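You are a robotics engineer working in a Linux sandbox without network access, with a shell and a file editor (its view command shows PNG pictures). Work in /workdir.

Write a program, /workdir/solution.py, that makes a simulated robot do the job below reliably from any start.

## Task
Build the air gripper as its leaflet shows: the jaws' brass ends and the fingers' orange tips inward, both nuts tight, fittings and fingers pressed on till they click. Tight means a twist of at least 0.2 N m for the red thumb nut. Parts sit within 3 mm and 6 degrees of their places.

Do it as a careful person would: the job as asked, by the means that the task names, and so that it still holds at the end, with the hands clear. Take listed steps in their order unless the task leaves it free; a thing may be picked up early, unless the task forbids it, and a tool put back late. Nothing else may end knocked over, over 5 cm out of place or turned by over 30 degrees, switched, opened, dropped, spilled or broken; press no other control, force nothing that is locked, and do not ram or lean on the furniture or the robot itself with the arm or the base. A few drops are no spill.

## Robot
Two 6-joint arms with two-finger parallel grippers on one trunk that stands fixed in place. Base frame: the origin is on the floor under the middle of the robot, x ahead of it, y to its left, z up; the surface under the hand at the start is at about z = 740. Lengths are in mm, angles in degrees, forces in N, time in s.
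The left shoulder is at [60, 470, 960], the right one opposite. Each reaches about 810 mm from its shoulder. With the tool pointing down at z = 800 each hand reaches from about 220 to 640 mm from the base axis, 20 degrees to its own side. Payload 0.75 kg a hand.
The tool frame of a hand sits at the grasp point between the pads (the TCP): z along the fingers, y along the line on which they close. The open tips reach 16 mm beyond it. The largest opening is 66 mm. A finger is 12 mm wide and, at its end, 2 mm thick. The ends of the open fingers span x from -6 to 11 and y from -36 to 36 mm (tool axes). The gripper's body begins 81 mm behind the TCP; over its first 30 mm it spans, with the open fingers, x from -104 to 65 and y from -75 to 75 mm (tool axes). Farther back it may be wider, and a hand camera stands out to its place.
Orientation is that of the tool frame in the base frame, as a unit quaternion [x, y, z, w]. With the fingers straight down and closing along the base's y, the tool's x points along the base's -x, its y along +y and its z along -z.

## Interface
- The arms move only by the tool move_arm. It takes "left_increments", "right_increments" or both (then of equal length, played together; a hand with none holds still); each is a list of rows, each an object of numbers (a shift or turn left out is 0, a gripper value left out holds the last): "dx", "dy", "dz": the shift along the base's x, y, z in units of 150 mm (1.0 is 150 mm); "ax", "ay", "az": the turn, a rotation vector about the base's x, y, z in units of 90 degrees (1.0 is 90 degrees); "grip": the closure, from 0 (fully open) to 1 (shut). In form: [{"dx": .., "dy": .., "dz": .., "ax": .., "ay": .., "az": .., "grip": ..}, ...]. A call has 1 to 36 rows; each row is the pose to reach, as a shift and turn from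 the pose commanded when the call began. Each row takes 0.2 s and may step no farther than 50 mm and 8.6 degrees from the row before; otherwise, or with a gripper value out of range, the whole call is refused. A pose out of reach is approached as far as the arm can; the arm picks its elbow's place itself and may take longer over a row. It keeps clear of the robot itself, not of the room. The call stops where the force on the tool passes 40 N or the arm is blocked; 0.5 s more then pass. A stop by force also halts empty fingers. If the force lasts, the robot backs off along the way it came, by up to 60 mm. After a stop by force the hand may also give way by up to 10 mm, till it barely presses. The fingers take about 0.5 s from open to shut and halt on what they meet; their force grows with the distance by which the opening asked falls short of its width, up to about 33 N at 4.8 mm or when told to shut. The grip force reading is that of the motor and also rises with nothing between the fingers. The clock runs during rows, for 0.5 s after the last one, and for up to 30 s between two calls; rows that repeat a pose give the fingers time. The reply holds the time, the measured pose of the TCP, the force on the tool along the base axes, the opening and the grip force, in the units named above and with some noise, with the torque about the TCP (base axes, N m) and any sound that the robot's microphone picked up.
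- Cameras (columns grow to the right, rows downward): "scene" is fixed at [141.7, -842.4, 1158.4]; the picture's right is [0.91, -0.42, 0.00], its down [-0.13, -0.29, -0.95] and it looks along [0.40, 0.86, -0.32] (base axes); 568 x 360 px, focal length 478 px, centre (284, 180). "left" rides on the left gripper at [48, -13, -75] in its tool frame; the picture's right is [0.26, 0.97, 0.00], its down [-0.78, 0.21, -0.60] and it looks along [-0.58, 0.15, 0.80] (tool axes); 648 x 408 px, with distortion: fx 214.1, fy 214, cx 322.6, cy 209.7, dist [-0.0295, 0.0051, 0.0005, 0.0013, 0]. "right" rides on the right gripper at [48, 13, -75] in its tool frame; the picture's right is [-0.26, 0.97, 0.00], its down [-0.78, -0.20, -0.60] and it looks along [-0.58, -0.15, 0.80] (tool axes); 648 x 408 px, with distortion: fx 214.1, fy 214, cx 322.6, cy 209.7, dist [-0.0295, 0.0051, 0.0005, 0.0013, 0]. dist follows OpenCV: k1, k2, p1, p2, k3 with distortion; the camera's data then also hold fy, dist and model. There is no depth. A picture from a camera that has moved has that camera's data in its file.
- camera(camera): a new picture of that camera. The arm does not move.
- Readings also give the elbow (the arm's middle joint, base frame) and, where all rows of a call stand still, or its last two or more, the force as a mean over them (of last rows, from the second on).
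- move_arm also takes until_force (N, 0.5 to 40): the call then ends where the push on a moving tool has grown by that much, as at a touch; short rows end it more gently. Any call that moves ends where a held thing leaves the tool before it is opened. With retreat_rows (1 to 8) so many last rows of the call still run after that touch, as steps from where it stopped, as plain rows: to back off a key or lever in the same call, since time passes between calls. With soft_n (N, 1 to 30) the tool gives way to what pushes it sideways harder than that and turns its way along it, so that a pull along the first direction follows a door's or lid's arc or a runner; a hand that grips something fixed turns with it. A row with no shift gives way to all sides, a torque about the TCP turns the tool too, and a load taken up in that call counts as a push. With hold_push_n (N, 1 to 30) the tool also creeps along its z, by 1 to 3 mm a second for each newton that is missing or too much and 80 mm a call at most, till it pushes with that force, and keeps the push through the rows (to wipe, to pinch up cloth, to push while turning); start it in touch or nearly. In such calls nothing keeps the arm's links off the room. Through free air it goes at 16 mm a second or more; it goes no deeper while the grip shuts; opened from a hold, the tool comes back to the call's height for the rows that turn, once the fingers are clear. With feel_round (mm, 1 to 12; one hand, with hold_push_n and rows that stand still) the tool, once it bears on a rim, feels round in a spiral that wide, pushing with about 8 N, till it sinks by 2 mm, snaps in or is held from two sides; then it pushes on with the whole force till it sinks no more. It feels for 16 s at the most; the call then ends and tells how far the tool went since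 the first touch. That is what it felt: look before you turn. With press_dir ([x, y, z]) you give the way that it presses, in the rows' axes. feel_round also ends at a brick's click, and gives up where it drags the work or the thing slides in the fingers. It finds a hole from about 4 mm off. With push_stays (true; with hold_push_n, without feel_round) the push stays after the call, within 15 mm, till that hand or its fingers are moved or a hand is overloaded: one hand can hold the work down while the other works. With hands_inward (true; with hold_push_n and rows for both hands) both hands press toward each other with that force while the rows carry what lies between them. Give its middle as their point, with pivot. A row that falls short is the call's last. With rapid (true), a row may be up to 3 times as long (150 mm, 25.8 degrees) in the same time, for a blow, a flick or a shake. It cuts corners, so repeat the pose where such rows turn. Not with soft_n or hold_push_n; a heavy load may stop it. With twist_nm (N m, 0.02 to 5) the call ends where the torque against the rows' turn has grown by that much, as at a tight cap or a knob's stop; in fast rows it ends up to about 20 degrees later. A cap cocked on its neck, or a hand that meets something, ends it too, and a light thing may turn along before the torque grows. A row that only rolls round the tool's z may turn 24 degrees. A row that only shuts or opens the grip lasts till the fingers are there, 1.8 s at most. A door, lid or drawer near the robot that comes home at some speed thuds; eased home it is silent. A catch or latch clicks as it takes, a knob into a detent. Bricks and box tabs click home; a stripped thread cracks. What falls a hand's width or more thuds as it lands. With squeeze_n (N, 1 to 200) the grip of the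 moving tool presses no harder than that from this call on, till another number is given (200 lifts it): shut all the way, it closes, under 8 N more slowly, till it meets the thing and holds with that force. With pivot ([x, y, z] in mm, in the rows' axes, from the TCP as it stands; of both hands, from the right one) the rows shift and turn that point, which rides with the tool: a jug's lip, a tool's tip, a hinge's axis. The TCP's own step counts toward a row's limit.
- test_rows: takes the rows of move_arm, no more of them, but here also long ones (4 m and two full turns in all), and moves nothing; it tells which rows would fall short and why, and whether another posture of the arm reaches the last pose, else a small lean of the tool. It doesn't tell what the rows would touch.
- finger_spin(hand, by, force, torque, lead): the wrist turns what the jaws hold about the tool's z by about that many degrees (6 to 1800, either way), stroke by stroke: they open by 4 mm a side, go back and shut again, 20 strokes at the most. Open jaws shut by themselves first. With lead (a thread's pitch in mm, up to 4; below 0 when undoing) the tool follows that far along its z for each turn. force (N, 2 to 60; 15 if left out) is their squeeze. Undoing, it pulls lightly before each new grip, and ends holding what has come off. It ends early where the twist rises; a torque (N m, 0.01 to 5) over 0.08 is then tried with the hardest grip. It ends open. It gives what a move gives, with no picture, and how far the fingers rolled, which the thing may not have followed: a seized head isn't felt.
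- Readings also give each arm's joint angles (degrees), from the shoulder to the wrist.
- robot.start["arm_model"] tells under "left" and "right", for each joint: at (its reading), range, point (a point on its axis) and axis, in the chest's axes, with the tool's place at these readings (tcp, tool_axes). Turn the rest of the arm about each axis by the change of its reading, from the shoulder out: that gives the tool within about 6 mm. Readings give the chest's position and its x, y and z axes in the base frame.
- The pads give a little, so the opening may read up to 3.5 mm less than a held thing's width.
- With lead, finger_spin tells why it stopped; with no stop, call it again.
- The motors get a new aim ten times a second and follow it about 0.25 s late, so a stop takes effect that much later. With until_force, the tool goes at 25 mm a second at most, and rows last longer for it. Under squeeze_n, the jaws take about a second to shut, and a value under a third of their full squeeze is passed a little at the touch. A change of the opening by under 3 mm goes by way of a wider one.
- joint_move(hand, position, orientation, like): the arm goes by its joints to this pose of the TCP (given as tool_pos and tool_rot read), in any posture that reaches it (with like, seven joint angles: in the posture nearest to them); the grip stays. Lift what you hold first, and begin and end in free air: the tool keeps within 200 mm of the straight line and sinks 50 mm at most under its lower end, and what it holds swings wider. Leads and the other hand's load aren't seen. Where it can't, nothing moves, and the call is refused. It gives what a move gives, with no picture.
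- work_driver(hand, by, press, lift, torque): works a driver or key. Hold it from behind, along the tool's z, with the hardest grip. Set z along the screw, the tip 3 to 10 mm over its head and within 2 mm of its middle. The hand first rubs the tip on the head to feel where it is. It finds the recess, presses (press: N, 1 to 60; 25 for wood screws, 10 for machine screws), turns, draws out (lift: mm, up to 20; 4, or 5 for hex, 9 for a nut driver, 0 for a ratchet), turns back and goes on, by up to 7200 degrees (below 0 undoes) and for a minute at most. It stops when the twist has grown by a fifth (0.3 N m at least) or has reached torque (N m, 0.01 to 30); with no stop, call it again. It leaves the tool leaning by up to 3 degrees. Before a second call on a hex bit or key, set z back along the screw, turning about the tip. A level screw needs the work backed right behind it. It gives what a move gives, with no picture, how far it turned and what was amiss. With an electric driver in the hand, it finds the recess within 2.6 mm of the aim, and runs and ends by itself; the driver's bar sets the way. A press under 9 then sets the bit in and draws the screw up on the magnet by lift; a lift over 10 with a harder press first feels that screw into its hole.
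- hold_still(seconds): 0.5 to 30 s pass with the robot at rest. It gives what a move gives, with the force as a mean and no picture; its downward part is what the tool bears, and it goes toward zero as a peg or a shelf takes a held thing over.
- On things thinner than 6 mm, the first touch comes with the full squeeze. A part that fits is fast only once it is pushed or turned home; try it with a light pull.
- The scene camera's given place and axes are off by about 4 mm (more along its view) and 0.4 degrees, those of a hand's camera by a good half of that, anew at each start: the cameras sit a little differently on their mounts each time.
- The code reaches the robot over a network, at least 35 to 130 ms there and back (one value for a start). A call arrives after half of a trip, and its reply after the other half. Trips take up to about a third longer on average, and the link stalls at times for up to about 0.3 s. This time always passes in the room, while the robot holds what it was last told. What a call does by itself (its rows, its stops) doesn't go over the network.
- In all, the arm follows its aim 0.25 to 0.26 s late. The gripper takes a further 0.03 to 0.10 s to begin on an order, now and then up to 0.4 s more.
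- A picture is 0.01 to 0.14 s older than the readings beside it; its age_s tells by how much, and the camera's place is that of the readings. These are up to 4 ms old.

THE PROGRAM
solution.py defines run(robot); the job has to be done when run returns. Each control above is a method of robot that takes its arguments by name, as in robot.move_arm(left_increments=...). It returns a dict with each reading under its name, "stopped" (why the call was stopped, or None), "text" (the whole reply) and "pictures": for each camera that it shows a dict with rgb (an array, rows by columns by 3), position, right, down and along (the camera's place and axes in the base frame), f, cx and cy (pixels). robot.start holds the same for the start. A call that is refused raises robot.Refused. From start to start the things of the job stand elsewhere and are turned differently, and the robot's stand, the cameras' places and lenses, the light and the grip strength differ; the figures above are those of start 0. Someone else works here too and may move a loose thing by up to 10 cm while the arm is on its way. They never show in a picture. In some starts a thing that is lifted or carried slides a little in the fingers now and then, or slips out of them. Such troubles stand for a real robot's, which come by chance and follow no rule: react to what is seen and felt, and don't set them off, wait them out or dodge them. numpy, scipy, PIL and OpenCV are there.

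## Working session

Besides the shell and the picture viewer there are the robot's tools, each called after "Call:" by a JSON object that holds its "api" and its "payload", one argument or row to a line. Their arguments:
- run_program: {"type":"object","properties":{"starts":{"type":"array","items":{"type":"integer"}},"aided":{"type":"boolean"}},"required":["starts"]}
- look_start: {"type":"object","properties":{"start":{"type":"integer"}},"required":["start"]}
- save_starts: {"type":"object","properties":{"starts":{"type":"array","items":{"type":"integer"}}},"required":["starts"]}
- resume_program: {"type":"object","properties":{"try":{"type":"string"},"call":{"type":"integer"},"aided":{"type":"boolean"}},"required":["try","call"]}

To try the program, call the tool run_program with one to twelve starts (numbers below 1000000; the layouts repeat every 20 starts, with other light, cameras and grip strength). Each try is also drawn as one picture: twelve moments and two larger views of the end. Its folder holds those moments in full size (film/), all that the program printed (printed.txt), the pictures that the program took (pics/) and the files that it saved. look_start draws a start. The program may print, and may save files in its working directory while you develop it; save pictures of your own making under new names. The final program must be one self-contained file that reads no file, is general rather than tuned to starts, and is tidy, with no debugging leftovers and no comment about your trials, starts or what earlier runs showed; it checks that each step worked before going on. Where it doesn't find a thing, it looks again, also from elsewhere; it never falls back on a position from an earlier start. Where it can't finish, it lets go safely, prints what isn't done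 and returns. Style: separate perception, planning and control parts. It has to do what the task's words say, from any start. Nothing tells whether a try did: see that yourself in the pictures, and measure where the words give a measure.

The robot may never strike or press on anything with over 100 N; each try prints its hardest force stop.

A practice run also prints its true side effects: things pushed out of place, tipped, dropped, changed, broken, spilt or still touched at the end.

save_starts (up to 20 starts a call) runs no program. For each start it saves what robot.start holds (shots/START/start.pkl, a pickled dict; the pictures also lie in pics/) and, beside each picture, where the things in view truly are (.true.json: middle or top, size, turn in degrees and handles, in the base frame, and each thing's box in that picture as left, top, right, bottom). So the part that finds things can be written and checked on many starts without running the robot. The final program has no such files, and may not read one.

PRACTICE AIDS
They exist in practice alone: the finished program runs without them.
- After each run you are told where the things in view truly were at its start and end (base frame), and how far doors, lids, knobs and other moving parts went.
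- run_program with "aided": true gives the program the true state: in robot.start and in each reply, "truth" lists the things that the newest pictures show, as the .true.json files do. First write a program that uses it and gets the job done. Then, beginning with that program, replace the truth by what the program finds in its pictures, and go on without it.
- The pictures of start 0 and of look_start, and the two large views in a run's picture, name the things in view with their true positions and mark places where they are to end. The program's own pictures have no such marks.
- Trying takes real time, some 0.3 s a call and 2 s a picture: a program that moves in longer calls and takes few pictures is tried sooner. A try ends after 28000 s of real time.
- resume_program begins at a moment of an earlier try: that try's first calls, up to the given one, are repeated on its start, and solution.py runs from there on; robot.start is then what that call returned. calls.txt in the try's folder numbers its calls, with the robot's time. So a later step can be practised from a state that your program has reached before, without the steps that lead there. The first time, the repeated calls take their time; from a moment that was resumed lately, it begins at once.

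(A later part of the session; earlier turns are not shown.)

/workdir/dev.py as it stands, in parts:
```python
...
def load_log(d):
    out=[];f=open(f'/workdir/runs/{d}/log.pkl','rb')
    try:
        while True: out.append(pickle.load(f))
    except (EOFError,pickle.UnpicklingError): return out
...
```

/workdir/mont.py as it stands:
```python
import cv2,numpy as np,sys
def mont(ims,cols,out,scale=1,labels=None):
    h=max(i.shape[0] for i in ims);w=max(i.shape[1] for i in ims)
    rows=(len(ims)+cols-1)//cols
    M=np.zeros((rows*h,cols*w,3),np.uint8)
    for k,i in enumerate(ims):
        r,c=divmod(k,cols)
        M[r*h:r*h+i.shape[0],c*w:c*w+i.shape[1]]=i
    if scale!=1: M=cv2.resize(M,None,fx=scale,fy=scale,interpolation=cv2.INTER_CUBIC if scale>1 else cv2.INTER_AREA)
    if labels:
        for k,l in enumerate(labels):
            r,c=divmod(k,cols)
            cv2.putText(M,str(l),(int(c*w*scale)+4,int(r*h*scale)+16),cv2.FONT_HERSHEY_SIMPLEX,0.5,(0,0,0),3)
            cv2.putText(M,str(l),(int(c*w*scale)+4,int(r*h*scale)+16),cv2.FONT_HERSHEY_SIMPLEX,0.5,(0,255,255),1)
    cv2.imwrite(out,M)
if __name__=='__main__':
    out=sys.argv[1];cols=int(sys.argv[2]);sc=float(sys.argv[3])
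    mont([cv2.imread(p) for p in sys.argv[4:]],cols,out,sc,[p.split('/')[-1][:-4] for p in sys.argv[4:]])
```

Call:
{"api": "run_program", "payload": {
  "starts": [461,463,466,467,468,469,471,474,476,477,478,479]
}}

```text
start 461: the program ran to its end; ended at 967 s after 541 calls; force stops 0; side effects: none; picture: runs/034_start461/film.png
truly, at the start (base frame, mm): gripper piston middle [487.0, 112.0, 773.0], turned 88.0 degrees; jaw guide middle [395.0, -315.0, 748.0], turned -56.0 degrees; blue cover plate middle [535.0, -372.0, 754.0], turned -84.0 degrees; sliding jaw middle [624.0, -133.0, 755.0], turned 93.0 degrees; yellow sensor middle [369.0, 171.0, 766.0], turned 88.0 degrees; sliding jaw middle [604.0, -301.0, 755.0], turned -66.0 degrees; yellow sensor middle [429.0, 169.0, 766.0], turned 88.0 degrees; gripper finger middle [677.0, -223.0, 766.0], turned -88.0 degrees; air fitting middle [367.0, 116.0, 761.0], turned 88.0 degrees; red thumb nut middle [366.0, 61.0, 769.0], turned 88.0 degrees; gripper finger middle [743.0, -336.0, 766.0], turned 94.0 degrees; air fitting middle [427.0, 114.0, 761.0], turned 88.0 degrees; red thumb nut middle [425.0, 59.0, 769.0], turned 88.0 degrees; kit board middle [427.0, 114.0, 752.0], turned -92.0 degrees; steel shaft middle [480.0, -659.0, 760.0], turned -90.0 degrees; steel shaft middle [480.0, -627.0, 760.0], turned -90.0 degrees
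truly, at the end (base frame, mm): gripper piston middle [525.0, -121.0, 795.0], turned 58.0 degrees; jaw guide middle [524.0, -120.0, 806.0], turned 90.0 degrees; blue cover plate middle [525.0, -120.0, 816.0], turned -90.0 degrees; sliding jaw middle [524.0, -100.0, 817.0], turned 89.0 degrees; sliding jaw middle [525.0, -142.0, 817.0], turned -90.0 degrees; yellow sensor middle [525.0, -202.0, 788.0], turned 87.0 degrees; gripper finger middle [524.0, -103.0, 846.0], turned 89.0 degrees; air fitting middle [482.0, -95.0, 787.0], turned 75.0 degrees; red thumb nut middle [525.0, -174.0, 832.0], turned 21.0 degrees; gripper finger middle [525.0, -139.0, 846.0], turned -89.0 degrees; air fitting middle [482.0, -145.0, 787.0], turned 29.0 degrees; red thumb nut middle [525.0, -66.0, 832.0], turned 39.0 degrees; plate rest middle [535.0, -372.0, 746.0], turned -84.0 degrees; steel shaft middle [480.0, -531.0, 760.0], turned -90.0 degrees; kit board middle [427.0, 114.0, 752.0], turned -92.0 degrees; steel shaft middle [480.0, -563.0, 760.0], turned -90.0 degrees
undone []

start 463: the program ran to its end; ended at 975 s after 538 calls; force stops 0; side effects: none; picture: runs/034_start463/film.png
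truly, at the start (base frame, mm): gripper piston middle [476.0, 114.0, 773.0], turned 86.0 degrees; jaw guide middle [378.0, -220.0, 748.0], turned -76.0 degrees; blue cover plate middle [538.0, -309.0, 754.0], turned -72.0 degrees; sliding jaw middle [673.0, -152.0, 755.0], turned 119.0 degrees; yellow sensor middle [361.0, 178.0, 766.0], turned 86.0 degrees; sliding jaw middle [609.0, -236.0, 755.0], turned -76.0 degrees; yellow sensor middle [421.0, 174.0, 766.0], turned 86.0 degrees; gripper finger middle [659.0, -252.0, 766.0], turned -96.0 degrees; air fitting middle [356.0, 123.0, 761.0], turned 86.0 degrees; red thumb nut middle [352.0, 69.0, 769.0], turned 86.0 degrees; gripper finger middle [677.0, -332.0, 766.0], turned 92.0 degrees; air fitting middle [416.0, 119.0, 761.0], turned 86.0 degrees; red thumb nut middle [412.0, 64.0, 769.0], turned 86.0 degrees; steel shaft middle [480.0, -659.0, 760.0], turned -90.0 degrees; jig plate middle [525.0, -840.0, 773.0], turned -90.0 degrees; steel shaft middle [480.0, -627.0, 760.0], turned -90.0 degrees
truly, at the end (base frame, mm): gripper piston middle [525.0, -120.0, 795.0], turned 39.0 degrees; jaw guide middle [525.0, -120.0, 806.0], turned -90.0 degrees; blue cover plate middle [525.0, -121.0, 816.0], turned -90.0 degrees; sliding jaw middle [525.0, -101.0, 817.0], turned 90.0 degrees; yellow sensor middle [525.0, -38.0, 788.0], turned 105.0 degrees; yellow sensor middle [525.0, -202.0, 788.0], turned 75.0 degrees; gripper finger middle [525.0, -138.0, 846.0], turned -90.0 degrees; air fitting middle [482.0, -95.0, 787.0], turned 45.0 degrees; red thumb nut middle [525.0, -174.0, 832.0], turned 29.0 degrees; gripper finger middle [525.0, -104.0, 846.0], turned 90.0 degrees; air fitting middle [482.0,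 -145.0, 787.0], turned 28.0 degrees; red thumb nut middle [525.0, -66.0, 832.0], turned 42.0 degrees; plate rest middle [538.0, -309.0, 746.0], turned -72.0 degrees; kit board middle [416.0, 119.0, 752.0], turned -94.0 degrees; steel shaft middle [480.0, -531.0, 760.0], turned -90.0 degrees; steel shaft middle [480.0, -563.0, 760.0], turned -90.0 degrees
Trying again: the place on the mat isn't free any more.
undone []

start 466: the program ran to its end; ended at 934 s after 519 calls; force stops 0; side effects: none; picture: runs/034_start466/film.png
truly, at the start (base frame, mm): gripper piston middle [478.0, 134.0, 773.0], turned 118.0 degrees; jaw guide middle [445.0, -294.0, 748.0], turned -80.0 degrees; blue cover plate middle [547.0, -340.0, 754.0], turned -114.0 degrees; sliding jaw middle [670.0, -209.0, 755.0], turned 111.0 degrees; yellow sensor middle [346.0, 127.0, 766.0], turned 118.0 degrees; sliding jaw middle [632.0, -264.0, 755.0], turned -100.0 degrees; yellow sensor middle [399.0, 155.0, 766.0], turned 118.0 degrees; gripper finger middle [678.0, -274.0, 766.0], turned -87.0 degrees; air fitting middle [372.0, 78.0, 761.0], turned 118.0 degrees; red thumb nut middle [397.0, 30.0, 769.0], turned 118.0 degrees; gripper finger middle [650.0, -361.0, 766.0], turned 92.0 degrees; air fitting middle [425.0, 106.0, 761.0], turned 118.0 degrees; red thumb nut middle [450.0, 58.0, 769.0], turned 118.0 degrees; kit board middle [425.0, 106.0, 752.0], turned -62.0 degrees
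truly, at the end (base frame, mm): gripper piston middle [525.0, -121.0, 795.0], turned 76.0 degrees; jaw guide middle [524.0, -120.0, 806.0], turned -90.0 degrees; blue cover plate middle [525.0, -120.0, 816.0], turned -90.0 degrees; yellow sensor middle [525.0, -38.0, 788.0], turned 150.0 degrees; yellow sensor middle [525.0, -202.0, 788.0], turned 120.0 degrees; gripper finger middle [525.0, -138.0, 846.0], turned -90.0 degrees; air fitting middle [482.0, -95.0, 787.0], turned 90.0 degrees; red thumb nut middle [525.0, -174.0, 832.0], turned 58.0 degrees; gripper finger middle [525.0, -104.0, 846.0], turned 90.0 degrees; air fitting middle [482.0, -145.0, 787.0], turned 59.0 degrees; red thumb nut middle [525.0, -66.0, 832.0], turned 71.0 degrees; plate rest middle [548.0, -340.0, 746.0], turned -114.0 degrees; steel shaft middle [480.0, -531.0, 760.0], turned -90.0 degrees; kit board middle [422.0, 107.0, 752.0], turned -62.0 degrees; steel shaft middle [480.0, -563.0, 760.0], turned -90.0 degrees; steel shaft middle [480.0, -595.0, 760.0], turned -90.0 degrees
undone []

start 467: the program ran to its end; ended at 1070 s after 583 calls; force stops 0; side effects: none; picture: runs/034_start467/film.png
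truly, at the start (base frame, mm): gripper piston middle [507.0, 141.0, 773.0], turned 111.0 degrees; jaw guide middle [383.0, -273.0, 748.0], turned -85.0 degrees; blue cover plate middle [508.0, -317.0, 754.0], turned -65.0 degrees; sliding jaw middle [619.0, -198.0, 755.0], turned 82.0 degrees; yellow sensor middle [375.0, 150.0, 766.0], turned 111.0 degrees; sliding jaw middle [657.0, -204.0, 755.0], turned -121.0 degrees; yellow sensor middle [431.0, 171.0, 766.0], turned 111.0 degrees; gripper finger middle [654.0, -150.0, 766.0], turned -77.0 degrees; air fitting middle [394.0, 99.0, 761.0], turned 111.0 degrees; red thumb nut middle [414.0, 47.0, 769.0], turned 111.0 degrees; gripper finger middle [683.0, -259.0, 766.0], turned 84.0 degrees; air fitting middle [451.0, 120.0, 761.0], turned 111.0 degrees; red thumb nut middle [470.0, 69.0, 769.0], turned 111.0 degrees; kit board middle [451.0, 120.0, 752.0], turned -69.0 degrees; plate rest middle [508.0, -317.0, 746.0], turned -65.0 degrees
truly, at the end (base frame, mm): gripper piston middle [525.0, -120.0, 795.0], turned 66.0 degrees; jaw guide middle [525.0, -121.0, 806.0], turned -90.0 degrees; blue cover plate middle [525.0, -120.0, 816.0], turned 90.0 degrees; sliding jaw middle [524.0, -101.0, 817.0], turned 90.0 degrees; yellow sensor middle [525.0, -202.0, 788.0], turned 106.0 degrees; yellow sensor middle [525.0, -38.0, 788.0], turned 0.0 degrees; gripper finger middle [524.0, -104.0, 846.0], turned 90.0 degrees; air fitting middle [482.0, -95.0, 787.0], turned 75.0 degrees; red thumb nut middle [525.0, -174.0, 832.0], turned 62.0 degrees; gripper finger middle [525.0, -139.0, 846.0], turned -90.0 degrees; air fitting middle [482.0, -145.0, 787.0], turned 46.0 degrees; red thumb nut middle [525.0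, -66.0, 832.0], turned 79.0 degrees; plate rest middle [508.0, -316.0, 746.0], turned -66.0 degrees; steel shaft middle [480.0, -531.0, 760.0], turned -90.0 degrees; kit board middle [450.0, 119.0, 752.0], turned -69.0 degrees; steel shaft middle [480.0, -563.0, 760.0], turned -90.0 degrees
Trying again: the fitting catches on its way in.
Starting over with the piston: the piston isn't where it was.
undone []

start 468: the program ran to its end; ended at 924 s after 517 calls; force stops 0; side effects: none; picture: runs/034_start468/film.png
truly, at the start (base frame, mm): gripper piston middle [452.0, 74.0, 773.0], turned 75.0 degrees; jaw guide middle [358.0, -314.0, 748.0], turned -99.0 degrees; blue cover plate middle [462.0, -309.0, 754.0], turned -108.0 degrees; sliding jaw middle [576.0, -330.0, 755.0], turned 129.0 degrees; yellow sensor middle [351.0, 159.0, 766.0], turned 75.0 degrees; sliding jaw middle [541.0, -278.0, 755.0], turned -85.0 degrees; yellow sensor middle [409.0, 143.0, 766.0], turned 75.0 degrees; gripper finger middle [591.0, -271.0, 766.0], turned -127.0 degrees; air fitting middle [336.0, 106.0, 761.0], turned 75.0 degrees; red thumb nut middle [322.0, 53.0, 769.0], turned 75.0 degrees; gripper finger middle [686.0, -332.0, 766.0], turned 89.0 degrees; air fitting middle [394.0, 90.0, 761.0], turned 75.0 degrees; red thumb nut middle [380.0, 37.0, 769.0], turned 75.0 degrees; kit board middle [394.0, 90.0, 752.0], turned -105.0 degrees; plate rest middle [462.0, -309.0, 746.0], turned -108.0 degrees; steel shaft middle [480.0, -531.0, 760.0], turned -90.0 degrees
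truly, at the end (base frame, mm): gripper piston middle [525.0, -121.0, 795.0], turned 32.0 degrees; jaw guide middle [524.0, -120.0, 806.0], turned -90.0 degrees; blue cover plate middle [525.0, -120.0, 816.0], turned -90.0 degrees; sliding jaw middle [525.0, -101.0, 817.0], turned 90.0 degrees; yellow sensor middle [525.0, -38.0, 788.0], turned -45.0 degrees; sliding jaw middle [525.0, -142.0, 817.0], turned -90.0 degrees; yellow sensor middle [525.0, -202.0, 788.0], turned 76.0 degrees; gripper finger middle [525.0, -104.0, 846.0], turned 91.0 degrees; air fitting middle [482.0, -95.0, 787.0], turned 45.0 degrees; red thumb nut middle [525.0, -174.0, 832.0], turned 15.0 degrees; gripper finger middle [525.0, -139.0, 846.0], turned -90.0 degrees; air fitting middle [482.0, -145.0, 787.0], turned 45.0 degrees; red thumb nut middle [525.0, -66.0, 832.0], turned 37.0 degrees; plate rest middle [461.0, -310.0, 746.0], turned -107.0 degrees; steel shaft middle [480.0, -531.0, 760.0], turned -90.0 degrees; kit board middle [392.0, 91.0, 752.0], turned -105.0 degrees
undone []

start 469: the program ran to its end; ended at 1043 s after 586 calls; force stops 0; side effects: none; picture: runs/034_start469/film.png
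truly, at the start (base frame, mm): gripper piston middle [569.0, 102.0, 773.0], turned 83.0 degrees; jaw guide middle [367.0, -245.0, 748.0], turned -75.0 degrees; blue cover plate middle [508.0, -365.0, 754.0], turned -78.0 degrees; sliding jaw middle [683.0, -170.0, 755.0], turned 106.0 degrees; yellow sensor middle [457.0, 171.0, 766.0], turned 83.0 degrees; sliding jaw middle [590.0, -339.0, 755.0], turned -80.0 degrees; yellow sensor middle [516.0, 164.0, 766.0], turned 83.0 degrees; gripper finger middle [619.0, -131.0, 766.0], turned -79.0 degrees; air fitting middle [450.0, 116.0, 761.0], turned 83.0 degrees; red thumb nut middle [443.0, 62.0, 769.0], turned 83.0 degrees; gripper finger middle [571.0, -267.0, 766.0], turned 95.0 degrees; air fitting middle [509.0, 109.0, 761.0], turned 83.0 degrees; red thumb nut middle [503.0, 54.0, 769.0], turned 83.0 degrees; kit board middle [509.0, 109.0, 752.0], turned -97.0 degrees
truly, at the end (base frame, mm): gripper piston middle [525.0, -120.0, 795.0], turned 58.0 degrees; jaw guide middle [525.0, -119.0, 806.0], turned -90.0 degrees; blue cover plate middle [525.0, -120.0, 816.0], turned -90.0 degrees; sliding jaw middle [525.0, -101.0, 817.0], turned 90.0 degrees; yellow sensor middle [525.0, -202.0, 788.0], turned 76.0 degrees; gripper finger middle [525.0, -138.0, 846.0], turned -92.0 degrees; air fitting middle [482.0, -145.0, 787.0], turned 15.0 degrees; red thumb nut middle [525.0, -174.0, 832.0], turned 27.0 degrees; gripper finger middle [524.0, -104.0, 846.0], turned 89.0 degrees; air fitting middle [482.0, -95.0, 787.0], turned 14.0 degrees; red thumb nut middle [525.0, -66.0, 832.0], turned 38.0 degrees; plate rest middle [507.0, -365.0, 746.0], turned -78.0 degrees; steel shaft middle [480.0, -531.0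, 760.0], turned -90.0 degrees; steel shaft middle [480.0, -563.0, 760.0], turned -90.0 degrees; steel shaft middle [480.0, -595.0, 760.0], turned -90.0 degrees; shaft cradle middle [480.0, -595.0, 749.0], turned -90.0 degrees
Trying again: stopped in row 10 (right hand): the held thing left the tool; the commanded pose is now the measured one.
Starting over with the piston: the fingers don't hold the part.
Starting over with the piston: the piston isn't where it was.
undone []

start 471: the program ran to its end; ended at 980 s after 540 calls; force stops 5, the hardest at 52 N; side effects: none; picture: runs/034_start471/film.png
truly, at the start (base frame, mm): gripper piston middle [562.0, 173.0, 773.0], turned 120.0 degrees; jaw guide middle [329.0, -251.0, 748.0], turned -78.0 degrees; blue cover plate middle [449.0, -331.0, 754.0], turned -106.0 degrees; sliding jaw middle [637.0, -226.0, 755.0], turned 100.0 degrees; yellow sensor middle [431.0, 162.0, 766.0], turned 120.0 degrees; sliding jaw middle [536.0, -356.0, 755.0], turned -58.0 degrees; yellow sensor middle [483.0, 191.0, 766.0], turned 120.0 degrees; gripper finger middle [619.0, -301.0, 766.0], turned -80.0 degrees; air fitting middle [458.0, 114.0, 761.0], turned 120.0 degrees; red thumb nut middle [485.0, 66.0, 769.0], turned 120.0 degrees; gripper finger middle [552.0, -272.0, 766.0], turned 71.0 degrees; air fitting middle [510.0, 144.0, 761.0], turned 120.0 degrees; red thumb nut middle [537.0, 96.0, 769.0], turned 120.0 degrees; kit board middle [510.0, 144.0, 752.0], turned -60.0 degrees; plate rest middle [449.0, -331.0, 746.0], turned -106.0 degrees
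truly, at the end (base frame, mm): jaw guide middle [524.0, -120.0, 806.0], turned 90.0 degrees; blue cover plate middle [525.0, -120.0, 816.0], turned -90.0 degrees; sliding jaw middle [524.0, -102.0, 817.0], turned 90.0 degrees; yellow sensor middle [525.0, -202.0, 788.0], turned 120.0 degrees; yellow sensor middle [525.0, -38.0, 788.0], turned -1.0 degrees; gripper finger middle [524.0, -139.0, 846.0], turned -90.0 degrees; air fitting middle [482.0, -95.0, 787.0], turned 59.0 degrees; red thumb nut middle [525.0, -174.0, 832.0], turned 46.0 degrees; gripper finger middle [524.0, -104.0, 846.0], turned 90.0 degrees; air fitting middle [482.0, -145.0, 787.0], turned 45.0 degrees; red thumb nut middle [525.0, -66.0, 832.0], turned 37.0 degrees; plate rest middle [449.0, -331.0, 746.0], turned -106.0 degrees; steel shaft middle [480.0, -531.0, 760.0], turned -90.0 degrees; steel shaft middle [480.0, -563.0, 760.0], turned -90.0 degrees; kit board middle [509.0, 146.0, 752.0], turned -61.0 degrees; steel shaft middle [480.0, -595.0, 760.0], turned -90.0 degrees
Starting over with the guide: stopped in row 4 (right hand): the force on the tool passed its limit at 49 N (the readings are from after the stop); the commanded pose is now the measured one.
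Starting over with the guide: stopped in row 4 (right hand): the force on the tool passed its limit at 47 N (the readings are from after the stop); the commanded pose is now the measured one.
undone []

start 474: the program ran to its end; ended at 1037 s after 566 calls; force stops 0; side effects: none; picture: runs/034_start474/film.png
truly, at the start (base frame, mm): gripper piston middle [515.0, 146.0, 773.0], turned 117.0 degrees; jaw guide middle [333.0, -233.0, 748.0], turned -122.0 degrees; blue cover plate middle [545.0, -309.0, 754.0], turned -113.0 degrees; sliding jaw middle [657.0, -189.0, 755.0], turned 68.0 degrees; yellow sensor middle [383.0, 142.0, 766.0], turned 117.0 degrees; sliding jaw middle [621.0, -305.0, 755.0], turned -105.0 degrees; yellow sensor middle [436.0, 168.0, 766.0], turned 117.0 degrees; gripper finger middle [665.0, -280.0, 766.0], turned -83.0 degrees; air fitting middle [407.0, 92.0, 761.0], turned 117.0 degrees; red thumb nut middle [432.0, 43.0, 769.0], turned 117.0 degrees; gripper finger middle [633.0, -371.0, 766.0], turned 86.0 degrees; air fitting middle [461.0, 119.0, 761.0], turned 117.0 degrees; red thumb nut middle [486.0, 70.0, 769.0], turned 117.0 degrees; kit board middle [461.0, 119.0, 752.0], turned -63.0 degrees; plate rest middle [545.0, -309.0, 746.0], turned -113.0 degrees
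truly, at the end (base frame, mm): jaw guide middle [524.0, -120.0, 806.0], turned -90.0 degrees; blue cover plate middle [525.0, -120.0, 816.0], turned -90.0 degrees; yellow sensor middle [525.0, -38.0, 788.0], turned 135.0 degrees; sliding jaw middle [524.0, -101.0, 817.0], turned 90.0 degrees; yellow sensor middle [525.0, -202.0, 788.0], turned 106.0 degrees; gripper finger middle [525.0, -139.0, 846.0], turned -90.0 degrees; air fitting middle [482.0, -95.0, 787.0], turned 90.0 degrees; red thumb nut middle [525.0, -174.0, 832.0], turned 60.0 degrees; gripper finger middle [524.0, -104.0, 846.0], turned 90.0 degrees; air fitting middle [482.0, -145.0, 787.0], turned 60.0 degrees; red thumb nut middle [525.0, -66.0, 832.0], turned 59.0 degrees; plate rest middle [545.0, -309.0, 746.0], turned -113.0 degrees; steel shaft middle [480.0, -531.0, 760.0], turned -90.0 degrees; steel shaft middle [480.0, -563.0, 760.0], turned -90.0 degrees; kit board middle [460.0, 119.0, 752.0], turned -63.0 degrees; steel shaft middle [480.0, -595.0, 760.0], turned -90.0 degrees
Starting over with the piston: the piston isn't where it was.
undone []

start 476: the program ran to its end; ended at 1031 s after 579 calls; force stops 0; side effects: none; picture: runs/034_start476/film.png
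truly, at the start (base frame, mm): gripper piston middle [572.0, 97.0, 773.0], turned 74.0 degrees; jaw guide middle [416.0, -199.0, 748.0], turned -83.0 degrees; blue cover plate middle [524.0, -306.0, 754.0], turned -100.0 degrees; sliding jaw middle [627.0, -132.0, 755.0], turned 62.0 degrees; yellow sensor middle [473.0, 184.0, 766.0], turned 74.0 degrees; sliding jaw middle [634.0, -337.0, 755.0], turned -60.0 degrees; yellow sensor middle [530.0, 167.0, 766.0], turned 74.0 degrees; gripper finger middle [640.0, -276.0, 766.0], turned -89.0 degrees; air fitting middle [457.0, 131.0, 761.0], turned 74.0 degrees; red thumb nut middle [442.0, 79.0, 769.0], turned 74.0 degrees; gripper finger middle [620.0, -399.0, 766.0], turned 103.0 degrees; air fitting middle [515.0, 114.0, 761.0], turned 74.0 degrees; red thumb nut middle [499.0, 62.0, 769.0], turned 74.0 degrees; plate rest middle [524.0, -306.0, 746.0], turned -100.0 degrees; kit board middle [515.0, 114.0, 752.0], turned -106.0 degrees
truly, at the end (base frame, mm): gripper piston middle [525.0, -120.0, 795.0], turned 17.0 degrees; jaw guide middle [524.0, -120.0, 806.0], turned -90.0 degrees; blue cover plate middle [525.0, -120.0, 816.0], turned -90.0 degrees; yellow sensor middle [525.0, -202.0, 788.0], turned 61.0 degrees; sliding jaw middle [524.0, -101.0, 817.0], turned 89.0 degrees; yellow sensor middle [525.0, -38.0, 788.0], turned 77.0 degrees; gripper finger middle [524.0, -138.0, 846.0], turned -90.0 degrees; air fitting middle [482.0, -95.0, 787.0], turned 18.0 degrees; red thumb nut middle [525.0, -174.0, 832.0], turned 12.0 degrees; gripper finger middle [524.0, -103.0, 846.0], turned 89.0 degrees; air fitting middle [482.0, -145.0, 787.0], turned 4.0 degrees; red thumb nut middle [525.0, -66.0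, 832.0], turned 29.0 degrees; plate rest middle [523.0, -306.0, 746.0], turned -100.0 degrees; steel shaft middle [480.0, -531.0, 760.0], turned -90.0 degrees; steel shaft middle [480.0, -563.0, 760.0], turned -90.0 degrees; steel shaft middle [480.0, -595.0, 760.0], turned -90.0 degrees
Starting over with the fitting: the fitting isn't where it was.
Starting over with the fitting: the fitting isn't where it was.
Starting over with the sensor: the sensor isn't where it was.
Starting over with the sensor: the sensor isn't where it was.
Starting over with the piston: the piston isn't where it was.
Trying again: the piston catches on its way in.
Starting over with the guide: the guide isn't where it was.
Trying again: the jaw catches on its way in.
undone []

start 477: the program ran to its end; ended at 969 s after 553 calls; force stops 0; side effects: none; picture: runs/034_start477/film.png
truly, at the start (base frame, mm): gripper piston middle [522.0, 138.0, 773.0], turned 106.0 degrees; jaw guide middle [442.0, -372.0, 748.0], turned -95.0 degrees; blue cover plate middle [565.0, -341.0, 754.0], turned -90.0 degrees; sliding jaw middle [649.0, -211.0, 755.0], turned 126.0 degrees; yellow sensor middle [391.0, 158.0, 766.0], turned 106.0 degrees; sliding jaw middle [631.0, -351.0, 755.0], turned -66.0 degrees; yellow sensor middle [449.0, 174.0, 766.0], turned 106.0 degrees; gripper finger middle [669.0, -275.0, 766.0], turned -114.0 degrees; air fitting middle [407.0, 105.0, 761.0], turned 106.0 degrees; red thumb nut middle [422.0, 52.0, 769.0], turned 106.0 degrees; gripper finger middle [691.0, -365.0, 766.0], turned 94.0 degrees; air fitting middle [464.0, 122.0, 761.0], turned 106.0 degrees; red thumb nut middle [480.0, 69.0, 769.0], turned 106.0 degrees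; steel shaft middle [480.0, -659.0, 760.0], turned -90.0 degrees; steel shaft middle [480.0, -627.0, 760.0], turned -90.0 degrees; steel shaft middle [480.0, -595.0, 760.0], turned -90.0 degrees
truly, at the end (base frame, mm): gripper piston middle [525.0, -120.0, 795.0], turned 64.0 degrees; jaw guide middle [526.0, -120.0, 806.0], turned -90.0 degrees; blue cover plate middle [525.0, -120.0, 816.0], turned -90.0 degrees; sliding jaw middle [526.0, -101.0, 817.0], turned 90.0 degrees; yellow sensor middle [525.0, -202.0, 788.0], turned 105.0 degrees; gripper finger middle [525.0, -136.0, 846.0], turned -90.0 degrees; air fitting middle [482.0, -95.0, 787.0], turned 90.0 degrees; red thumb nut middle [525.0, -174.0, 832.0], turned 43.0 degrees; gripper finger middle [526.0, -104.0, 846.0], turned 90.0 degrees; air fitting middle [482.0, -145.0, 787.0], turned 47.0 degrees; red thumb nut middle [525.0, -66.0, 832.0], turned 70.0 degrees; plate rest middle [564.0, -341.0, 746.0], turned -90.0 degrees; steel shaft middle [480.0, -531.0, 760.0], turned -90.0 degrees; kit board middle [463.0, 123.0, 752.0], turned -74.0 degrees; steel shaft middle [480.0, -563.0, 760.0], turned -90.0 degrees; steel shaft middle [480.0, -595.0, 760.0], turned -90.0 degrees
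Starting over with the piston: the piston isn't where it was.
undone []

start 478: the program ran to its end; ended at 895 s after 500 calls; force stops 0; side effects: none; picture: runs/034_start478/film.png
truly, at the start (base frame, mm): gripper piston middle [491.0, 80.0, 773.0], turned 107.0 degrees; jaw guide middle [413.0, -309.0, 748.0], turned -119.0 degrees; blue cover plate middle [538.0, -348.0, 754.0], turned -77.0 degrees; sliding jaw middle [629.0, -281.0, 755.0], turned 96.0 degrees; yellow sensor middle [360.0, 98.0, 766.0], turned 107.0 degrees; sliding jaw middle [622.0, -359.0, 755.0], turned -66.0 degrees; yellow sensor middle [418.0, 115.0, 766.0], turned 107.0 degrees; gripper finger middle [637.0, -218.0, 766.0], turned -119.0 degrees; air fitting middle [376.0, 45.0, 761.0], turned 107.0 degrees; red thumb nut middle [392.0, -7.0, 769.0], turned 107.0 degrees; gripper finger middle [693.0, -310.0, 766.0], turned 73.0 degrees; air fitting middle [434.0, 63.0, 761.0], turned 107.0 degrees; red thumb nut middle [449.0, 10.0, 769.0], turned 107.0 degrees; kit board middle [434.0, 63.0, 752.0], turned -73.0 degrees
truly, at the end (base frame, mm): gripper piston middle [525.0, -121.0, 795.0], turned 59.0 degrees; jaw guide middle [525.0, -120.0, 806.0], turned -90.0 degrees; blue cover plate middle [525.0, -119.0, 816.0], turned -90.0 degrees; yellow sensor middle [525.0, -38.0, 788.0], turned 132.0 degrees; sliding jaw middle [525.0, -141.0, 817.0], turned -91.0 degrees; yellow sensor middle [525.0, -202.0, 788.0], turned 105.0 degrees; gripper finger middle [525.0, -104.0, 846.0], turned 89.0 degrees; air fitting middle [482.0, -95.0, 787.0], turned 77.0 degrees; red thumb nut middle [525.0, -174.0, 832.0], turned 58.0 degrees; gripper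 finger middle [525.0, -139.0, 846.0], turned -91.0 degrees; air fitting middle [482.0, -145.0, 787.0], turned 76.0 degrees; red thumb nut middle [525.0, -66.0, 832.0], turned 74.0 degrees; plate rest middle [538.0, -348.0, 746.0], turned -77.0 degrees; steel shaft middle [480.0, -531.0, 760.0], turned -90.0 degrees; steel shaft middle [480.0, -563.0, 760.0], turned -90.0 degrees; kit board middle [431.0, 58.0, 752.0], turned -73.0 degrees
Trying again: the fitting catches on its way in.
Starting over with the guide: the guide isn't where it was.
Starting over with the guide: the guide isn't where it was.
undone []

start 479: the program ran to its end; ended at 982 s after 535 calls; force stops 0; side effects: none; picture: runs/034_start479/film.png
truly, at the start (base frame, mm): gripper piston middle [488.0, 95.0, 773.0], turned 67.0 degrees; jaw guide middle [317.0, -199.0, 748.0], turned -48.0 degrees; blue cover plate middle [492.0, -370.0, 754.0], turned -88.0 degrees; sliding jaw middle [531.0, -242.0, 755.0], turned 80.0 degrees; yellow sensor middle [399.0, 193.0, 766.0], turned 67.0 degrees; sliding jaw middle [748.0, -267.0, 755.0], turned -102.0 degrees; yellow sensor middle [454.0, 170.0, 766.0], turned 67.0 degrees; gripper finger middle [570.0, -279.0, 766.0], turned -81.0 degrees; air fitting middle [377.0, 143.0, 761.0], turned 67.0 degrees; red thumb nut middle [356.0, 92.0, 769.0], turned 67.0 degrees; gripper finger middle [579.0, -376.0, 766.0], turned 105.0 degrees; air fitting middle [432.0, 119.0, 761.0], turned 67.0 degrees; red thumb nut middle [411.0, 68.0, 769.0], turned 67.0 degrees; kit board middle [432.0, 119.0, 752.0], turned -113.0 degrees
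truly, at the end (base frame, mm): gripper piston middle [525.0, -120.0, 795.0], turned 13.0 degrees; jaw guide middle [524.0, -120.0, 806.0], turned -90.0 degrees; blue cover plate middle [525.0, -120.0, 816.0], turned -90.0 degrees; sliding jaw middle [525.0, -101.0, 817.0], turned 90.0 degrees; yellow sensor middle [525.0, -38.0, 788.0], turned -167.0 degrees; yellow sensor middle [525.0, -202.0, 788.0], turned 60.0 degrees; gripper finger middle [524.0, -138.0, 846.0], turned -90.0 degrees; air fitting middle [482.0, -145.0, 787.0], turned 0.0 degrees; red thumb nut middle [525.0, -174.0, 832.0], turned 0.0 degrees; gripper finger middle [525.0, -104.0, 846.0], turned 89.0 degrees; air fitting middle [482.0, -95.0, 787.0], turned -1.0 degrees; red thumb nut middle [525.0, -66.0, 832.0], turned 29.0 degrees; plate rest middle [492.0, -370.0, 746.0], turned -88.0 degrees; steel shaft middle [480.0, -531.0, 760.0], turned -90.0 degrees; kit board middle [432.0, 119.0, 752.0], turned -113.0 degrees; steel shaft middle [480.0, -563.0, 760.0], turned -90.0 degrees
undone []
```

```bash
cd /workdir && grep -n -A62 -m1 "PLAN guide" runs/034_start471/notes.txt | cut -c1-220; grep WORLD runs/034_start471/notes.txt; echo; grep -n "!!" runs/034_start471/notes.txt | cut -c1-200 | head -30
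```

```text
181:[171 264s] PLAN guide right lean 4  yaw -78 seat 19
182-[172 266s]    !! move_arm stopped in row 4 (right hand): the force on the tool passed its limit at 49 N (the readings are from after the stop); the commanded pose is now the measured one
183-[172 266s] SETBACK stopped in row 4 (right hand): the force on the tool passed its limit at 49 N (the readings are from after the stop); the commanded pose is now the measured one
184-[174 274s]    !! move_arm stopped in row 5 (right hand): the force on the tool passed its limit at 52 N (the readings are from after the stop); the commanded pose is now the measured one
185-[174 274s] PLAN guide right lean -4  yaw -78 seat 23
186-[175 275s]    !! move_arm stopped in row 4 (right hand): the force on the tool passed its limit at 47 N (the readings are from after the stop); the commanded pose is now the measured one
187-[175 275s] SETBACK stopped in row 4 (right hand): the force on the tool passed its limit at 47 N (the readings are from after the stop); the commanded pose is now the measured one
188-[177 284s]    !! move_arm stopped in row 5 (right hand): the force on the tool passed its limit at 52 N (the readings are from after the stop); the commanded pose is now the measured one
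189-[177 284s] PLAN guide right lean 4  yaw 102 seat 25
190-[179 289s]    look right cover 0.56; rest MISS
191-[179 289s]    sight guide 0.58 
192-[180 291s] lined up [ 0.8  0.2  0.8 -0.1 -0.2 -0. ]
193-[181 293s] at take, off [ 0.8  2.6  0.4  0.4 -0.1  0.1]
194-[182 294s] closed 47.8 33.0 [0.1 2.  0.5 0.3 0.1 0.2]
195-[184 296s]    look right guide MISS; cover 0.49
196-[184 296s]    sight guide(held) 0.59 
197-[184 296s] in hand [ 1.9  0.  -0.6  0.2  0.3 -0.1]
198-[187 304s]    look right guide MISS; piston MISS
199-[187 304s]    sight guide(held) 0.51 
200-[187 304s] in hand [ 1.9 -0.2 -0.7  1.   0.4 -0.2]
201-[188 306s] lined up [-0.5 -1.3 -6.4 -0.3  0.3 -0.5]
202-[189 306s]    look right guide MISS; piston MISS
203-[189 306s]    sight guide(held) 0.58 
204-[189 306s] in hand [ 1.9 -0.1 -0.7  0.7  0.3 -0.2]
205-[190 307s] lined up [ 1.5  2.4  4.8  0.5 -0.3  0.2]
206-[191 308s] lined up [-0.6 -1.7 -3.1 -0.2 -0.2 -0.3]
207-[192 309s] lined up [-1.8 -0.2 -0.9 -0.1  0.3  0. ]
208-[193 311s] sunk to 25.0 [ 0.3  0.7  3.6  0.   0.2 -0.1] [12.3  8.6  0.1]
209-[194 312s] sunk to 19.4 [ 0.4  0.8  1.  -0.1  0.5 -0.1] [9.2 6.5 0.8]
210-[195 312s] sunk to 13.8 [ 0.3  0.4 -2.7 -0.1  0.5 -0.1] [1.2 0.6 2. ]
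211-[196 314s] sunk to 8.2 [ 0.2  0.5 -2.8 -0.2  0.5 -0. ] [5.  2.2 1.3]
212-[197 314s] sunk to 2.6 [ 0.2  0.5 -1.3 -0.1  0.5 -0. ] [1.1 0.8 1.6]
213-[198 315s] sunk to -3.0 [ 0.   0.4 -2.9 -0.1  0.3 -0. ] [3.9 1.9 2.4]
214-[201 318s]    look right piston 0.57; body 0.59
215-[201 318s] rise guide 0.5 [-0.6 -0.2 -0.6  0.1  0.   0.1]
216-[201 318s] SEATED guide -0.6
217-[201 318s] PLAN jaw right lean 16  yaw -170 seat 25
218-[203 323s]    look right finger 0.51; finger MISS
219-[203 323s]    sight jaw 0.57 
220-[204 325s] lined up [ 0.5 -1.5  1.5 -0.2 -0.1 -0.1]
221-[205 326s] at take, off [-0.3  1.6 -1.4  0.1 -0.1 -0.1]
222-[206 327s] closed 10.7 32.7 [-0.7  1.6 -0.4  0.2  0.3  0.2]
223-[208 328s]    look right jaw MISS; finger 0.51
224-[208 328s]    sight jaw(held) 0.52 
225-[208 328s] in hand [-0.6  0.1  0.1  0.  -0.9  0.2]
226-[210 332s]    look right jaw MISS; guide 0.53
227-[210 332s]    sight jaw(held) 0.39 
228-[210 332s] in hand [ 0.7  0.2  1.3 -0.1  4.5 -0. ]
229-[211 334s] lined up [-0.6  0.9 -0.9  0.1  0.2 -0. ]
230-[212 334s]    look right jaw MISS; guide 0.49
231-[212 334s]    sight jaw(held) 0.53 
232-[212 334s] in hand [-0.6  0.2  0.5 -0.1  0.4  0.4]
233-[213 336s] lined up [ 1.6  0.5  1.6  0.3 -0.3 -0. ]
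234-[214 336s] lined up [-0.5  0.2  0.2  0.1  0.3 -0.1]
235-[215 337s] sunk to 7.0 [-0.3  0.2 -1.3 -0.1  0.   0.3] [1.6 2.9 2.1]
236-[216 338s] sunk to 2.0 [-0.3  0.3 -1.1 -0.1  0.   0.3] [2.4 0.9 2.4]
237-[217 339s] sunk to -3.0 [-0.9  0.9 -3.4 -0.1  0.4  0.1] [4.6 4.5 9.3]
238-[220 342s]    look right guide 0.50; piston 0.59
239-[220 342s] rise jaw 0.54 [ 0.1 -0.7  0.7 -0.4 -0.3 -0.3]
240-[220 342s] SEATED jaw 0.7
241-[220 342s] PLAN jaw right lean 0  yaw -148 seat 7
242-[222 347s]    look right finger MISS; rest MISS
243-[222 347s]    sight jaw 0.57 
[8 17s] WORLD body [ 528 -120  740] -0 0.56; board [513 143 740] 30 0.73; leaflet [ 735 -123  740] -0 0.67; rest [ 460 -334  740] -14 0.00; guide [ 331 -252  740] 12 0.71; cover [ 453 -331  752] -16 0.48; finger [ 623 -307  740] 9 0.61; finger [ 557 -267  740] 162 0.60; nut [488  66 756] 30 0.64; nut [540  95 756] 30 0.62; sensor [434 161 744] 30 0.55; sensor [486 191 744] 30 0.52; fitting [461 114 745] 30 0.55; fitting [513 143 745] 30 0.53; piston [566 173 756] 30 0.45; jaw [ 639 -224  740] -171 0.51; jaw [ 541 -359  740] 32 0.43

34:[36 61s]    !! move_arm  heard: snap
69:[68 108s]    !! move_arm  heard: snap
177:[170 264s]    !! move_arm stopped in row 5 (right hand): the force on the tool passed its limit at 51 N (the readings are from after the stop); the commanded pose is now the measured one
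182:[172 266s]    !! move_arm stopped in row 4 (right hand): the force on the tool passed its limit at 49 N (the readings are from after the stop); the commanded pose is now the measured one
184:[174 274s]    !! move_arm stopped in row 5 (right hand): the force on the tool passed its limit at 52 N (the readings are from after the stop); the commanded pose is now the measured one
186:[175 275s]    !! move_arm stopped in row 4 (right hand): the force on the tool passed its limit at 47 N (the readings are from after the stop); the commanded pose is now the measured one
188:[177 284s]    !! move_arm stopped in row 5 (right hand): the force on the tool passed its limit at 52 N (the readings are from after the stop); the commanded pose is now the measured one
336:[321 590s]    !! move_arm stopped in row 10 (right hand): the torque grew by the amount asked; the commanded pose is now the measured one
344:[353 621s]    !! move_arm  right hand out of reach, approached as far as the arm can: row 1 (row 1: the arm can't take that pose from this posture; short by 0.0 mm and 3.0 degrees)
426:[436 857s]    !! move_arm stopped in row 15 (right hand): the torque grew by the amount asked; the commanded pose is now the measured one
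432:[466 886s]    !! move_arm  right hand out of reach, approached as far as the arm can: row 1 (row 1: the arm can't take that pose from this posture; short by 0.0 mm and 4.0 degrees)
460:[513 944s]    !! move_arm  heard: snap
488:[535 972s]    !! move_arm  heard: snap
```

```bash
cd /workdir && grep -n -B4 -A3 "SETBACK the" runs/034_start476/notes.txt | cut -c1-160 | head -70; head -14 runs/034_start476/notes.txt | cut -c1-700; cat vw.py
```

```text
17-[25 52s]    look right guide 0.47; nut MISS
18-[25 52s]    sight fitting MISS 
19-[25 52s] LOST fitting [325.6 -47.5 740. ]
20-[25 52s] FOUND fitting True 0.43 [292.7 -40.3 740. ] 0 0
21:[25 52s] SETBACK the fitting isn't where it was
22-[27 55s] PLAN fitting right lean 0  yaw -120 seat 1
23-[29 57s]    look right guide 0.42; nut MISS
24-[29 57s]    sight fitting 0.46 
--
62-[65 110s]    look right fitting MISS; guide 0.49
63-[65 110s]    sight fitting MISS 
64-[65 110s] LOST fitting [331.  -49.1 740. ]
65-[65 110s] FOUND fitting True 0.45 [287.6 -41.6 740. ] 0 0
66:[65 110s] SETBACK the fitting isn't where it was
67-[67 113s] PLAN fitting right lean 0  yaw -120 seat 1
68-[69 115s]    look right fitting MISS; guide 0.43
69-[69 115s]    sight fitting 0.44 
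--
106-[103 169s]    look right fitting 0.33; fitting 0.53
107-[103 169s]    sight sensor MISS 
108-[103 169s] LOST sensor [331.5 -47.3 740. ]
109-[103 169s] FOUND sensor True 0.53 [288.1 -39.6 740. ] 0 0
110:[103 169s] SETBACK the sensor isn't where it was
111-[105 173s] PLAN sensor right lean 20  yaw -120 seat 34
112-[107 176s]    look right fitting MISS; guide 0.38
113-[107 176s]    sight sensor 0.51 
--
149-[143 233s]    look right fitting MISS; fitting 0.55
150-[143 233s]    sight sensor MISS 
151-[143 233s] LOST sensor [331.8 -48.9 740. ]
152-[143 233s] FOUND sensor True 0.49 [287.9 -40.2 740. ] 0 0
153:[143 233s] SETBACK the sensor isn't where it was
154-[145 237s] PLAN sensor right lean 0  yaw -120 seat 2
155-[147 238s]    look right fitting MISS; guide 0.44
156-[147 238s]    sight sensor 0.56 
--
191-[181 290s]    look right fitting MISS; fitting 0.53
192-[181 290s]    sight piston MISS 
193-[181 290s] LOST piston [336.1 -50.  740. ]
194-[181 290s] FOUND piston True 0.47 [287.3 -38.  740. ] 0 0
195:[181 290s] SETBACK the piston isn't where it was
196-[183 294s] PLAN piston right lean 0  yaw -120 seat 10
197-[185 296s]    look right fitting MISS; guide 0.42
198-[185 296s]    sight piston 0.51 
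--
230-[211 329s]    look right fitting MISS; sensor 0.57
231-[211 329s]    sight guide MISS 
232-[211 329s] LOST guide [ 391.2 -183.5  740.1]
233-[211 329s] FOUND guide True 0.44 [ 359.7 -138.4  740. ] 12 0
234:[211 329s] SETBACK the guide isn't where it was
235-[213 335s] PLAN guide right lean 0  yaw -78 seat 9
236-[215 338s]    look right fitting 0.55; fitting MISS
237-[215 338s]    sight guide 0.58 
[3 6s]    look left 
[6 12s]    look right nut MISS; nut MISS
[8 18s]    look right cover 0.42; guide 0.55
[10 22s]    look right cover 0.61; finger 0.48
[10 22s] WORLD body [ 500 -102  740] 3 0.65; board [522 120 740] -14 0.63; leaflet [634   7 740] 3 0.79; rest [ 515 -289  740] -5 0.00; guide [ 395 -186  740] 10 0.55; cover [ 507 -288  752] -8 0.61; finger [ 623 -259  740] 3 0.48; finger [ 607 -372  740] -164 0.37; nut [450  81 756] -14 0.64; nut [509  67 756] -14 0.65; sensor [477 188 744] -14 0.57; sensor [535 173 744] -14 0.56; fitting [464 134 745] -14 0.44; fitting [522 120 745] -14 0.41; piston [580 105 756] -14 0.54; jaw [ 620 -317  740] 32 0.43; jaw [ 604 -106  740] 155 0.46
[10 22s] PLAN fitting left lean 5  yaw 136 (array([330., -50.]), 0) 6
[13 30s]    look left sensor 0.62; nut MISS
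[13 30s]    sight fitting 0.54 
[14 31s] lined up [-0.3  1.1 -0.   0.5  0.1  0. ]
[15 33s] at take, off [-1.5 -0.4 -1.4 -0.1  0.5  0.1]
[16 34s] closed 12.1 32.8 [-0.8 -0.1 -0.7 -0.2  0.5  0.1]
[19 39s]    look left fitting MISS; guide MISS
[19 39s]    sight fitting(held) 0.52 
[19 39s] in hand [ 1.   0.1  1.4 -0.4 -0.6  0. ]
"""vw.py run scale half-box calls... : overlay of the believed world on the pictures"""
from dev import *
run,scale,box=sys.argv[1],float(sys.argv[2]),int(sys.argv[3]);calls=list(map(int,sys.argv[4:]));ims=[];lab=[]
for v in load_views(run):
    if v['call'] in calls or -v['call'] in calls:
        W,view=restored(run,v);back=inverse(view.hand.camera().pose)
        items=[(t.kind.shape,back@t.pose) for t in W.known() if t.kind.shape.rows] if v['call'] in calls else []
        ims.append(draw(view.picture,items,scale,box or None,masked=False,focus=apply(inverse(view.hand.mount.value),(0,0,35))));lab.append(v['call'])
mont(ims,max(1,min(len(ims),int(1500//ims[0].shape[1]))),'v/a.png',labels=lab)
```

```bash
cd /workdir && sed -n 155,181p runs/034_start471/notes.txt | cut -c1-200; cat > t54.py <<'E'
from dev import *
L=load_log('034_start471')
for e in L[1:]:
    if 165<=e[3]<=179:
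        r=e[2]; inc=e[1].get('right_increments')
        print(e[3],r['right_tool_pos'],r['right_ft_force'],r['right_torque'],r['right_grip_width'],r['right_grasp_force'],np.round(r['right_joint angles']) if 'right_joint angles' in r else '',len(inc),{k:round(v*(150 if k[0]=='d' else 90 if k[0]=='a' else 1),2) for k,v in inc[-1].items()})
E
python3 t54.py; python3 vw.py 034_start471 3 120 171 -171 179 201
```

```text
[152 239s]    look right fitting MISS; fitting 0.48
[152 239s]    sight piston 0.57 
[153 241s] lined up [-0.7  0.4  0.4 -0.1  0.4 -0.3]
[154 243s] at take, off [-1.1 -2.4 -3.  -0.6  0.1  0.4]
[155 243s] at take, off [ 1.   1.9  1.8  0.3 -0.2 -0.5]
[156 244s] closed 10.8 33.5 [ 1.1  3.2  2.6  0.6 -0.1 -0.5]
[158 246s]    look right piston MISS; fitting MISS
[158 246s]    sight piston(held) 0.60 
[158 246s] in hand [-3.5  0.1 -2.3 -0.2 -0.5 -0. ]
[160 249s]    look right piston MISS; body 0.59
[160 249s]    sight piston(held) 0.49 
[160 249s] in hand [-3.5  0.1 -2.5 -0.2 -0.7 -0. ]
[161 251s] lined up [ 2.5 -2.9  0.1 -0.2 -0.2 -0. ]
[162 251s]    look right piston MISS; body 0.59
[162 251s]    sight piston(held) 0.53 
[162 251s] in hand [-3.5  0.1 -2.6 -0.1 -0.8 -0. ]
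[163 252s] lined up [-1.6  0.9  0.3 -0.2  0.2 -0.4]
[164 253s] lined up [ 0.3  2.4  1.6  0.5 -0.2  0.2]
[165 253s] lined up [-1.6 -2.2 -4.1 -0.4  0.2 -0.1]
[166 255s] sunk to 8.0 [ 0.2  0.1 -0.2  0.   0.5  0. ] [-2.8 -2.7  3.2]
[167 256s] sunk to 2.5 [-0.1  0.4 -1.3 -0.1  0.5  0. ] [4.6 2.4 4.5]
[168 257s] sunk to -3.0 [ 0.2  0.2  0.  -0.1  0.5  0. ] [4.3 3.5 4.1]
[170 264s]    !! move_arm stopped in row 5 (right hand): the force on the tool passed its limit at 51 N (the readings are from after the stop); the commanded pose is now the measured one
[171 264s]    look right body 0.54; fitting 0.58
[171 264s] rise piston 0.54 [-0.1 -0.   0.9  0.3 -0.2 -0. ]
[171 264s] SEATED piston 0.9
[171 264s] PLAN guide right lean 4  yaw -78 seat 19
165 [526.0, -120.0, 832.6] [-8.0, -6.6, -1.1] [0.02, -0.02, -0.01] 10.8 33.4 [37. 55.  0. 46. -2. 78.  3.] 1 {'dx': 1.6, 'dy': 5.33, 'dz': 9.1, 'ax': 1.47, 'ay': -0.83, 'az': 0.41, 'grip': 1.0}
166 [524.3, -122.3, 821.8] [-2.8, -2.7, 3.2] [-0.04, 0.12, -0.02] 10.8 32.8 [38. 55.  0. 48. -2. 76.  3.] 4 {'dx': -4.18, 'dy': -6.76, 'dz': -22.68, 'ax': -1.58, 'ay': 1.11, 'az': -0.31, 'grip': 1.0}
167 [524.6, -122.5, 817.3] [4.6, 2.4, 4.5] [-0.02, 0.14, 0.02] 10.8 33.4 [38. 55.  0. 48. -2. 75.  3.] 2 {'dx': -0.1, 'dy': -0.05, 'dz': -5.5, 'ax': 0.01, 'ay': 0.0, 'az': 0.01, 'grip': 1.0}
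168 [524.3, -122.3, 810.5] [4.3, 3.5, 4.1] [-0.01, 0.2, -0.02] 10.8 33.1 [38. 55.  0. 48. -2. 74.  3.] 2 {'dx': -0.09, 'dy': -0.05, 'dz': -5.5, 'ax': 0.0, 'ay': 0.0, 'az': 0.02, 'grip': 1.0}
169 [524.7, -122.0, 810.5] [-2.9, -1.8, 4.5] [0.15, -0.14, 0.03] 14.1 0.1 [38. 55.  0. 48. -2. 74.  3.] 1 {'dx': 0.0, 'dy': 0.0, 'dz': 0.0, 'ax': 0.0, 'ay': 0.0, 'az': 0.0, 'grip': 0.7}
170 [525.2, -121.9, 811.6] [-0.4, -2.2, -2.7] [0.09, 0.17, 0.01] 15.3 0.0 [37. 56.  0. 48. -2. 74.  3.] 5 {'dx': 5.14, 'dy': 4.23, 'dz': 51.4, 'ax': 1.5, 'ay': -1.85, 'az': 0.08, 'grip': 0.7}
172 [525.2, -121.8, 811.6] [-0.4, -1.1, -2.6] [0.14, 0.14, -0.04] 15.4 0.0 [38. 56.  0. 48. -2. 74.  3.] 21 {'dx': -200.75, 'dy': -130.8, 'dz': -30.5, 'ax': 1.39, 'ay': 3.06, 'az': 72.54, 'grip': 0.03}
173 [525.3, -121.8, 811.6] [-1.4, -1.9, 0.1] [-0.07, -0.37, 0.0] 15.8 0.0 [38. 56.  0. 48. -2. 74.  3.] 1 {'dx': 0.0, 'dy': 0.0, 'dz': 0.0, 'ax': 0.0, 'ay': 0.0, 'az': 0.0, 'grip': 0.03}
174 [525.6, -121.8, 812.4] [4.5, 2.4, 0.7] [0.07, 0.21, 0.01] 16.1 0.1 [38. 56.  0. 47. -2. 75.  3.] 5 {'dx': 2.14, 'dy': 1.89, 'dz': 39.92, 'ax': 0.77, 'ay': -0.91, 'az': 0.03, 'grip': 0.03}
175 [525.7, -121.7, 812.5] [-1.1, -0.8, -4.0] [0.14, 0.15, 0.01] 16.3 0.1 [38. 56.  0. 47. -2. 75.  3.] 21 {'dx': -199.58, 'dy': -130.61, 'dz': -31.2, 'ax': -6.65, 'ay': 6.38, 'az': 72.47, 'grip': 0.03}
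176 [525.7, -121.7, 812.5] [-2.3, -2.0, -2.6] [0.01, 0.15, 0.03] 16.7 0.1 [38. 56.  0. 47. -2. 75.  3.] 1 {'dx': 0.0, 'dy': 0.0, 'dz': 0.0, 'ax': 0.0, 'ay': 0.0, 'az': 0.0, 'grip': 0.03}
177 [526.0, -120.6, 814.4] [6.7, 5.7, 1.5] [-0.07, 0.2, -0.03] 16.7 0.0 [38. 57.  0. 45. -2. 77.  3.] 5 {'dx': 2.1, 'dy': 1.88, 'dz': 39.94, 'ax': 0.77, 'ay': -0.91, 'az': 0.03, 'grip': 0.03}
178 [330.4, -255.5, 793.4] [1.7, 1.5, 2.3] [-0.13, 0.16, -0.05] 64.4 0.1 [ 42.  21.   0. 118.  -8.  46. 120.] 26 {'dx': -198.9, 'dy': -137.01, 'dz': -32.78, 'ax': -1.53, 'ay': -4.71, 'az': -106.83, 'grip': 0.03}
```

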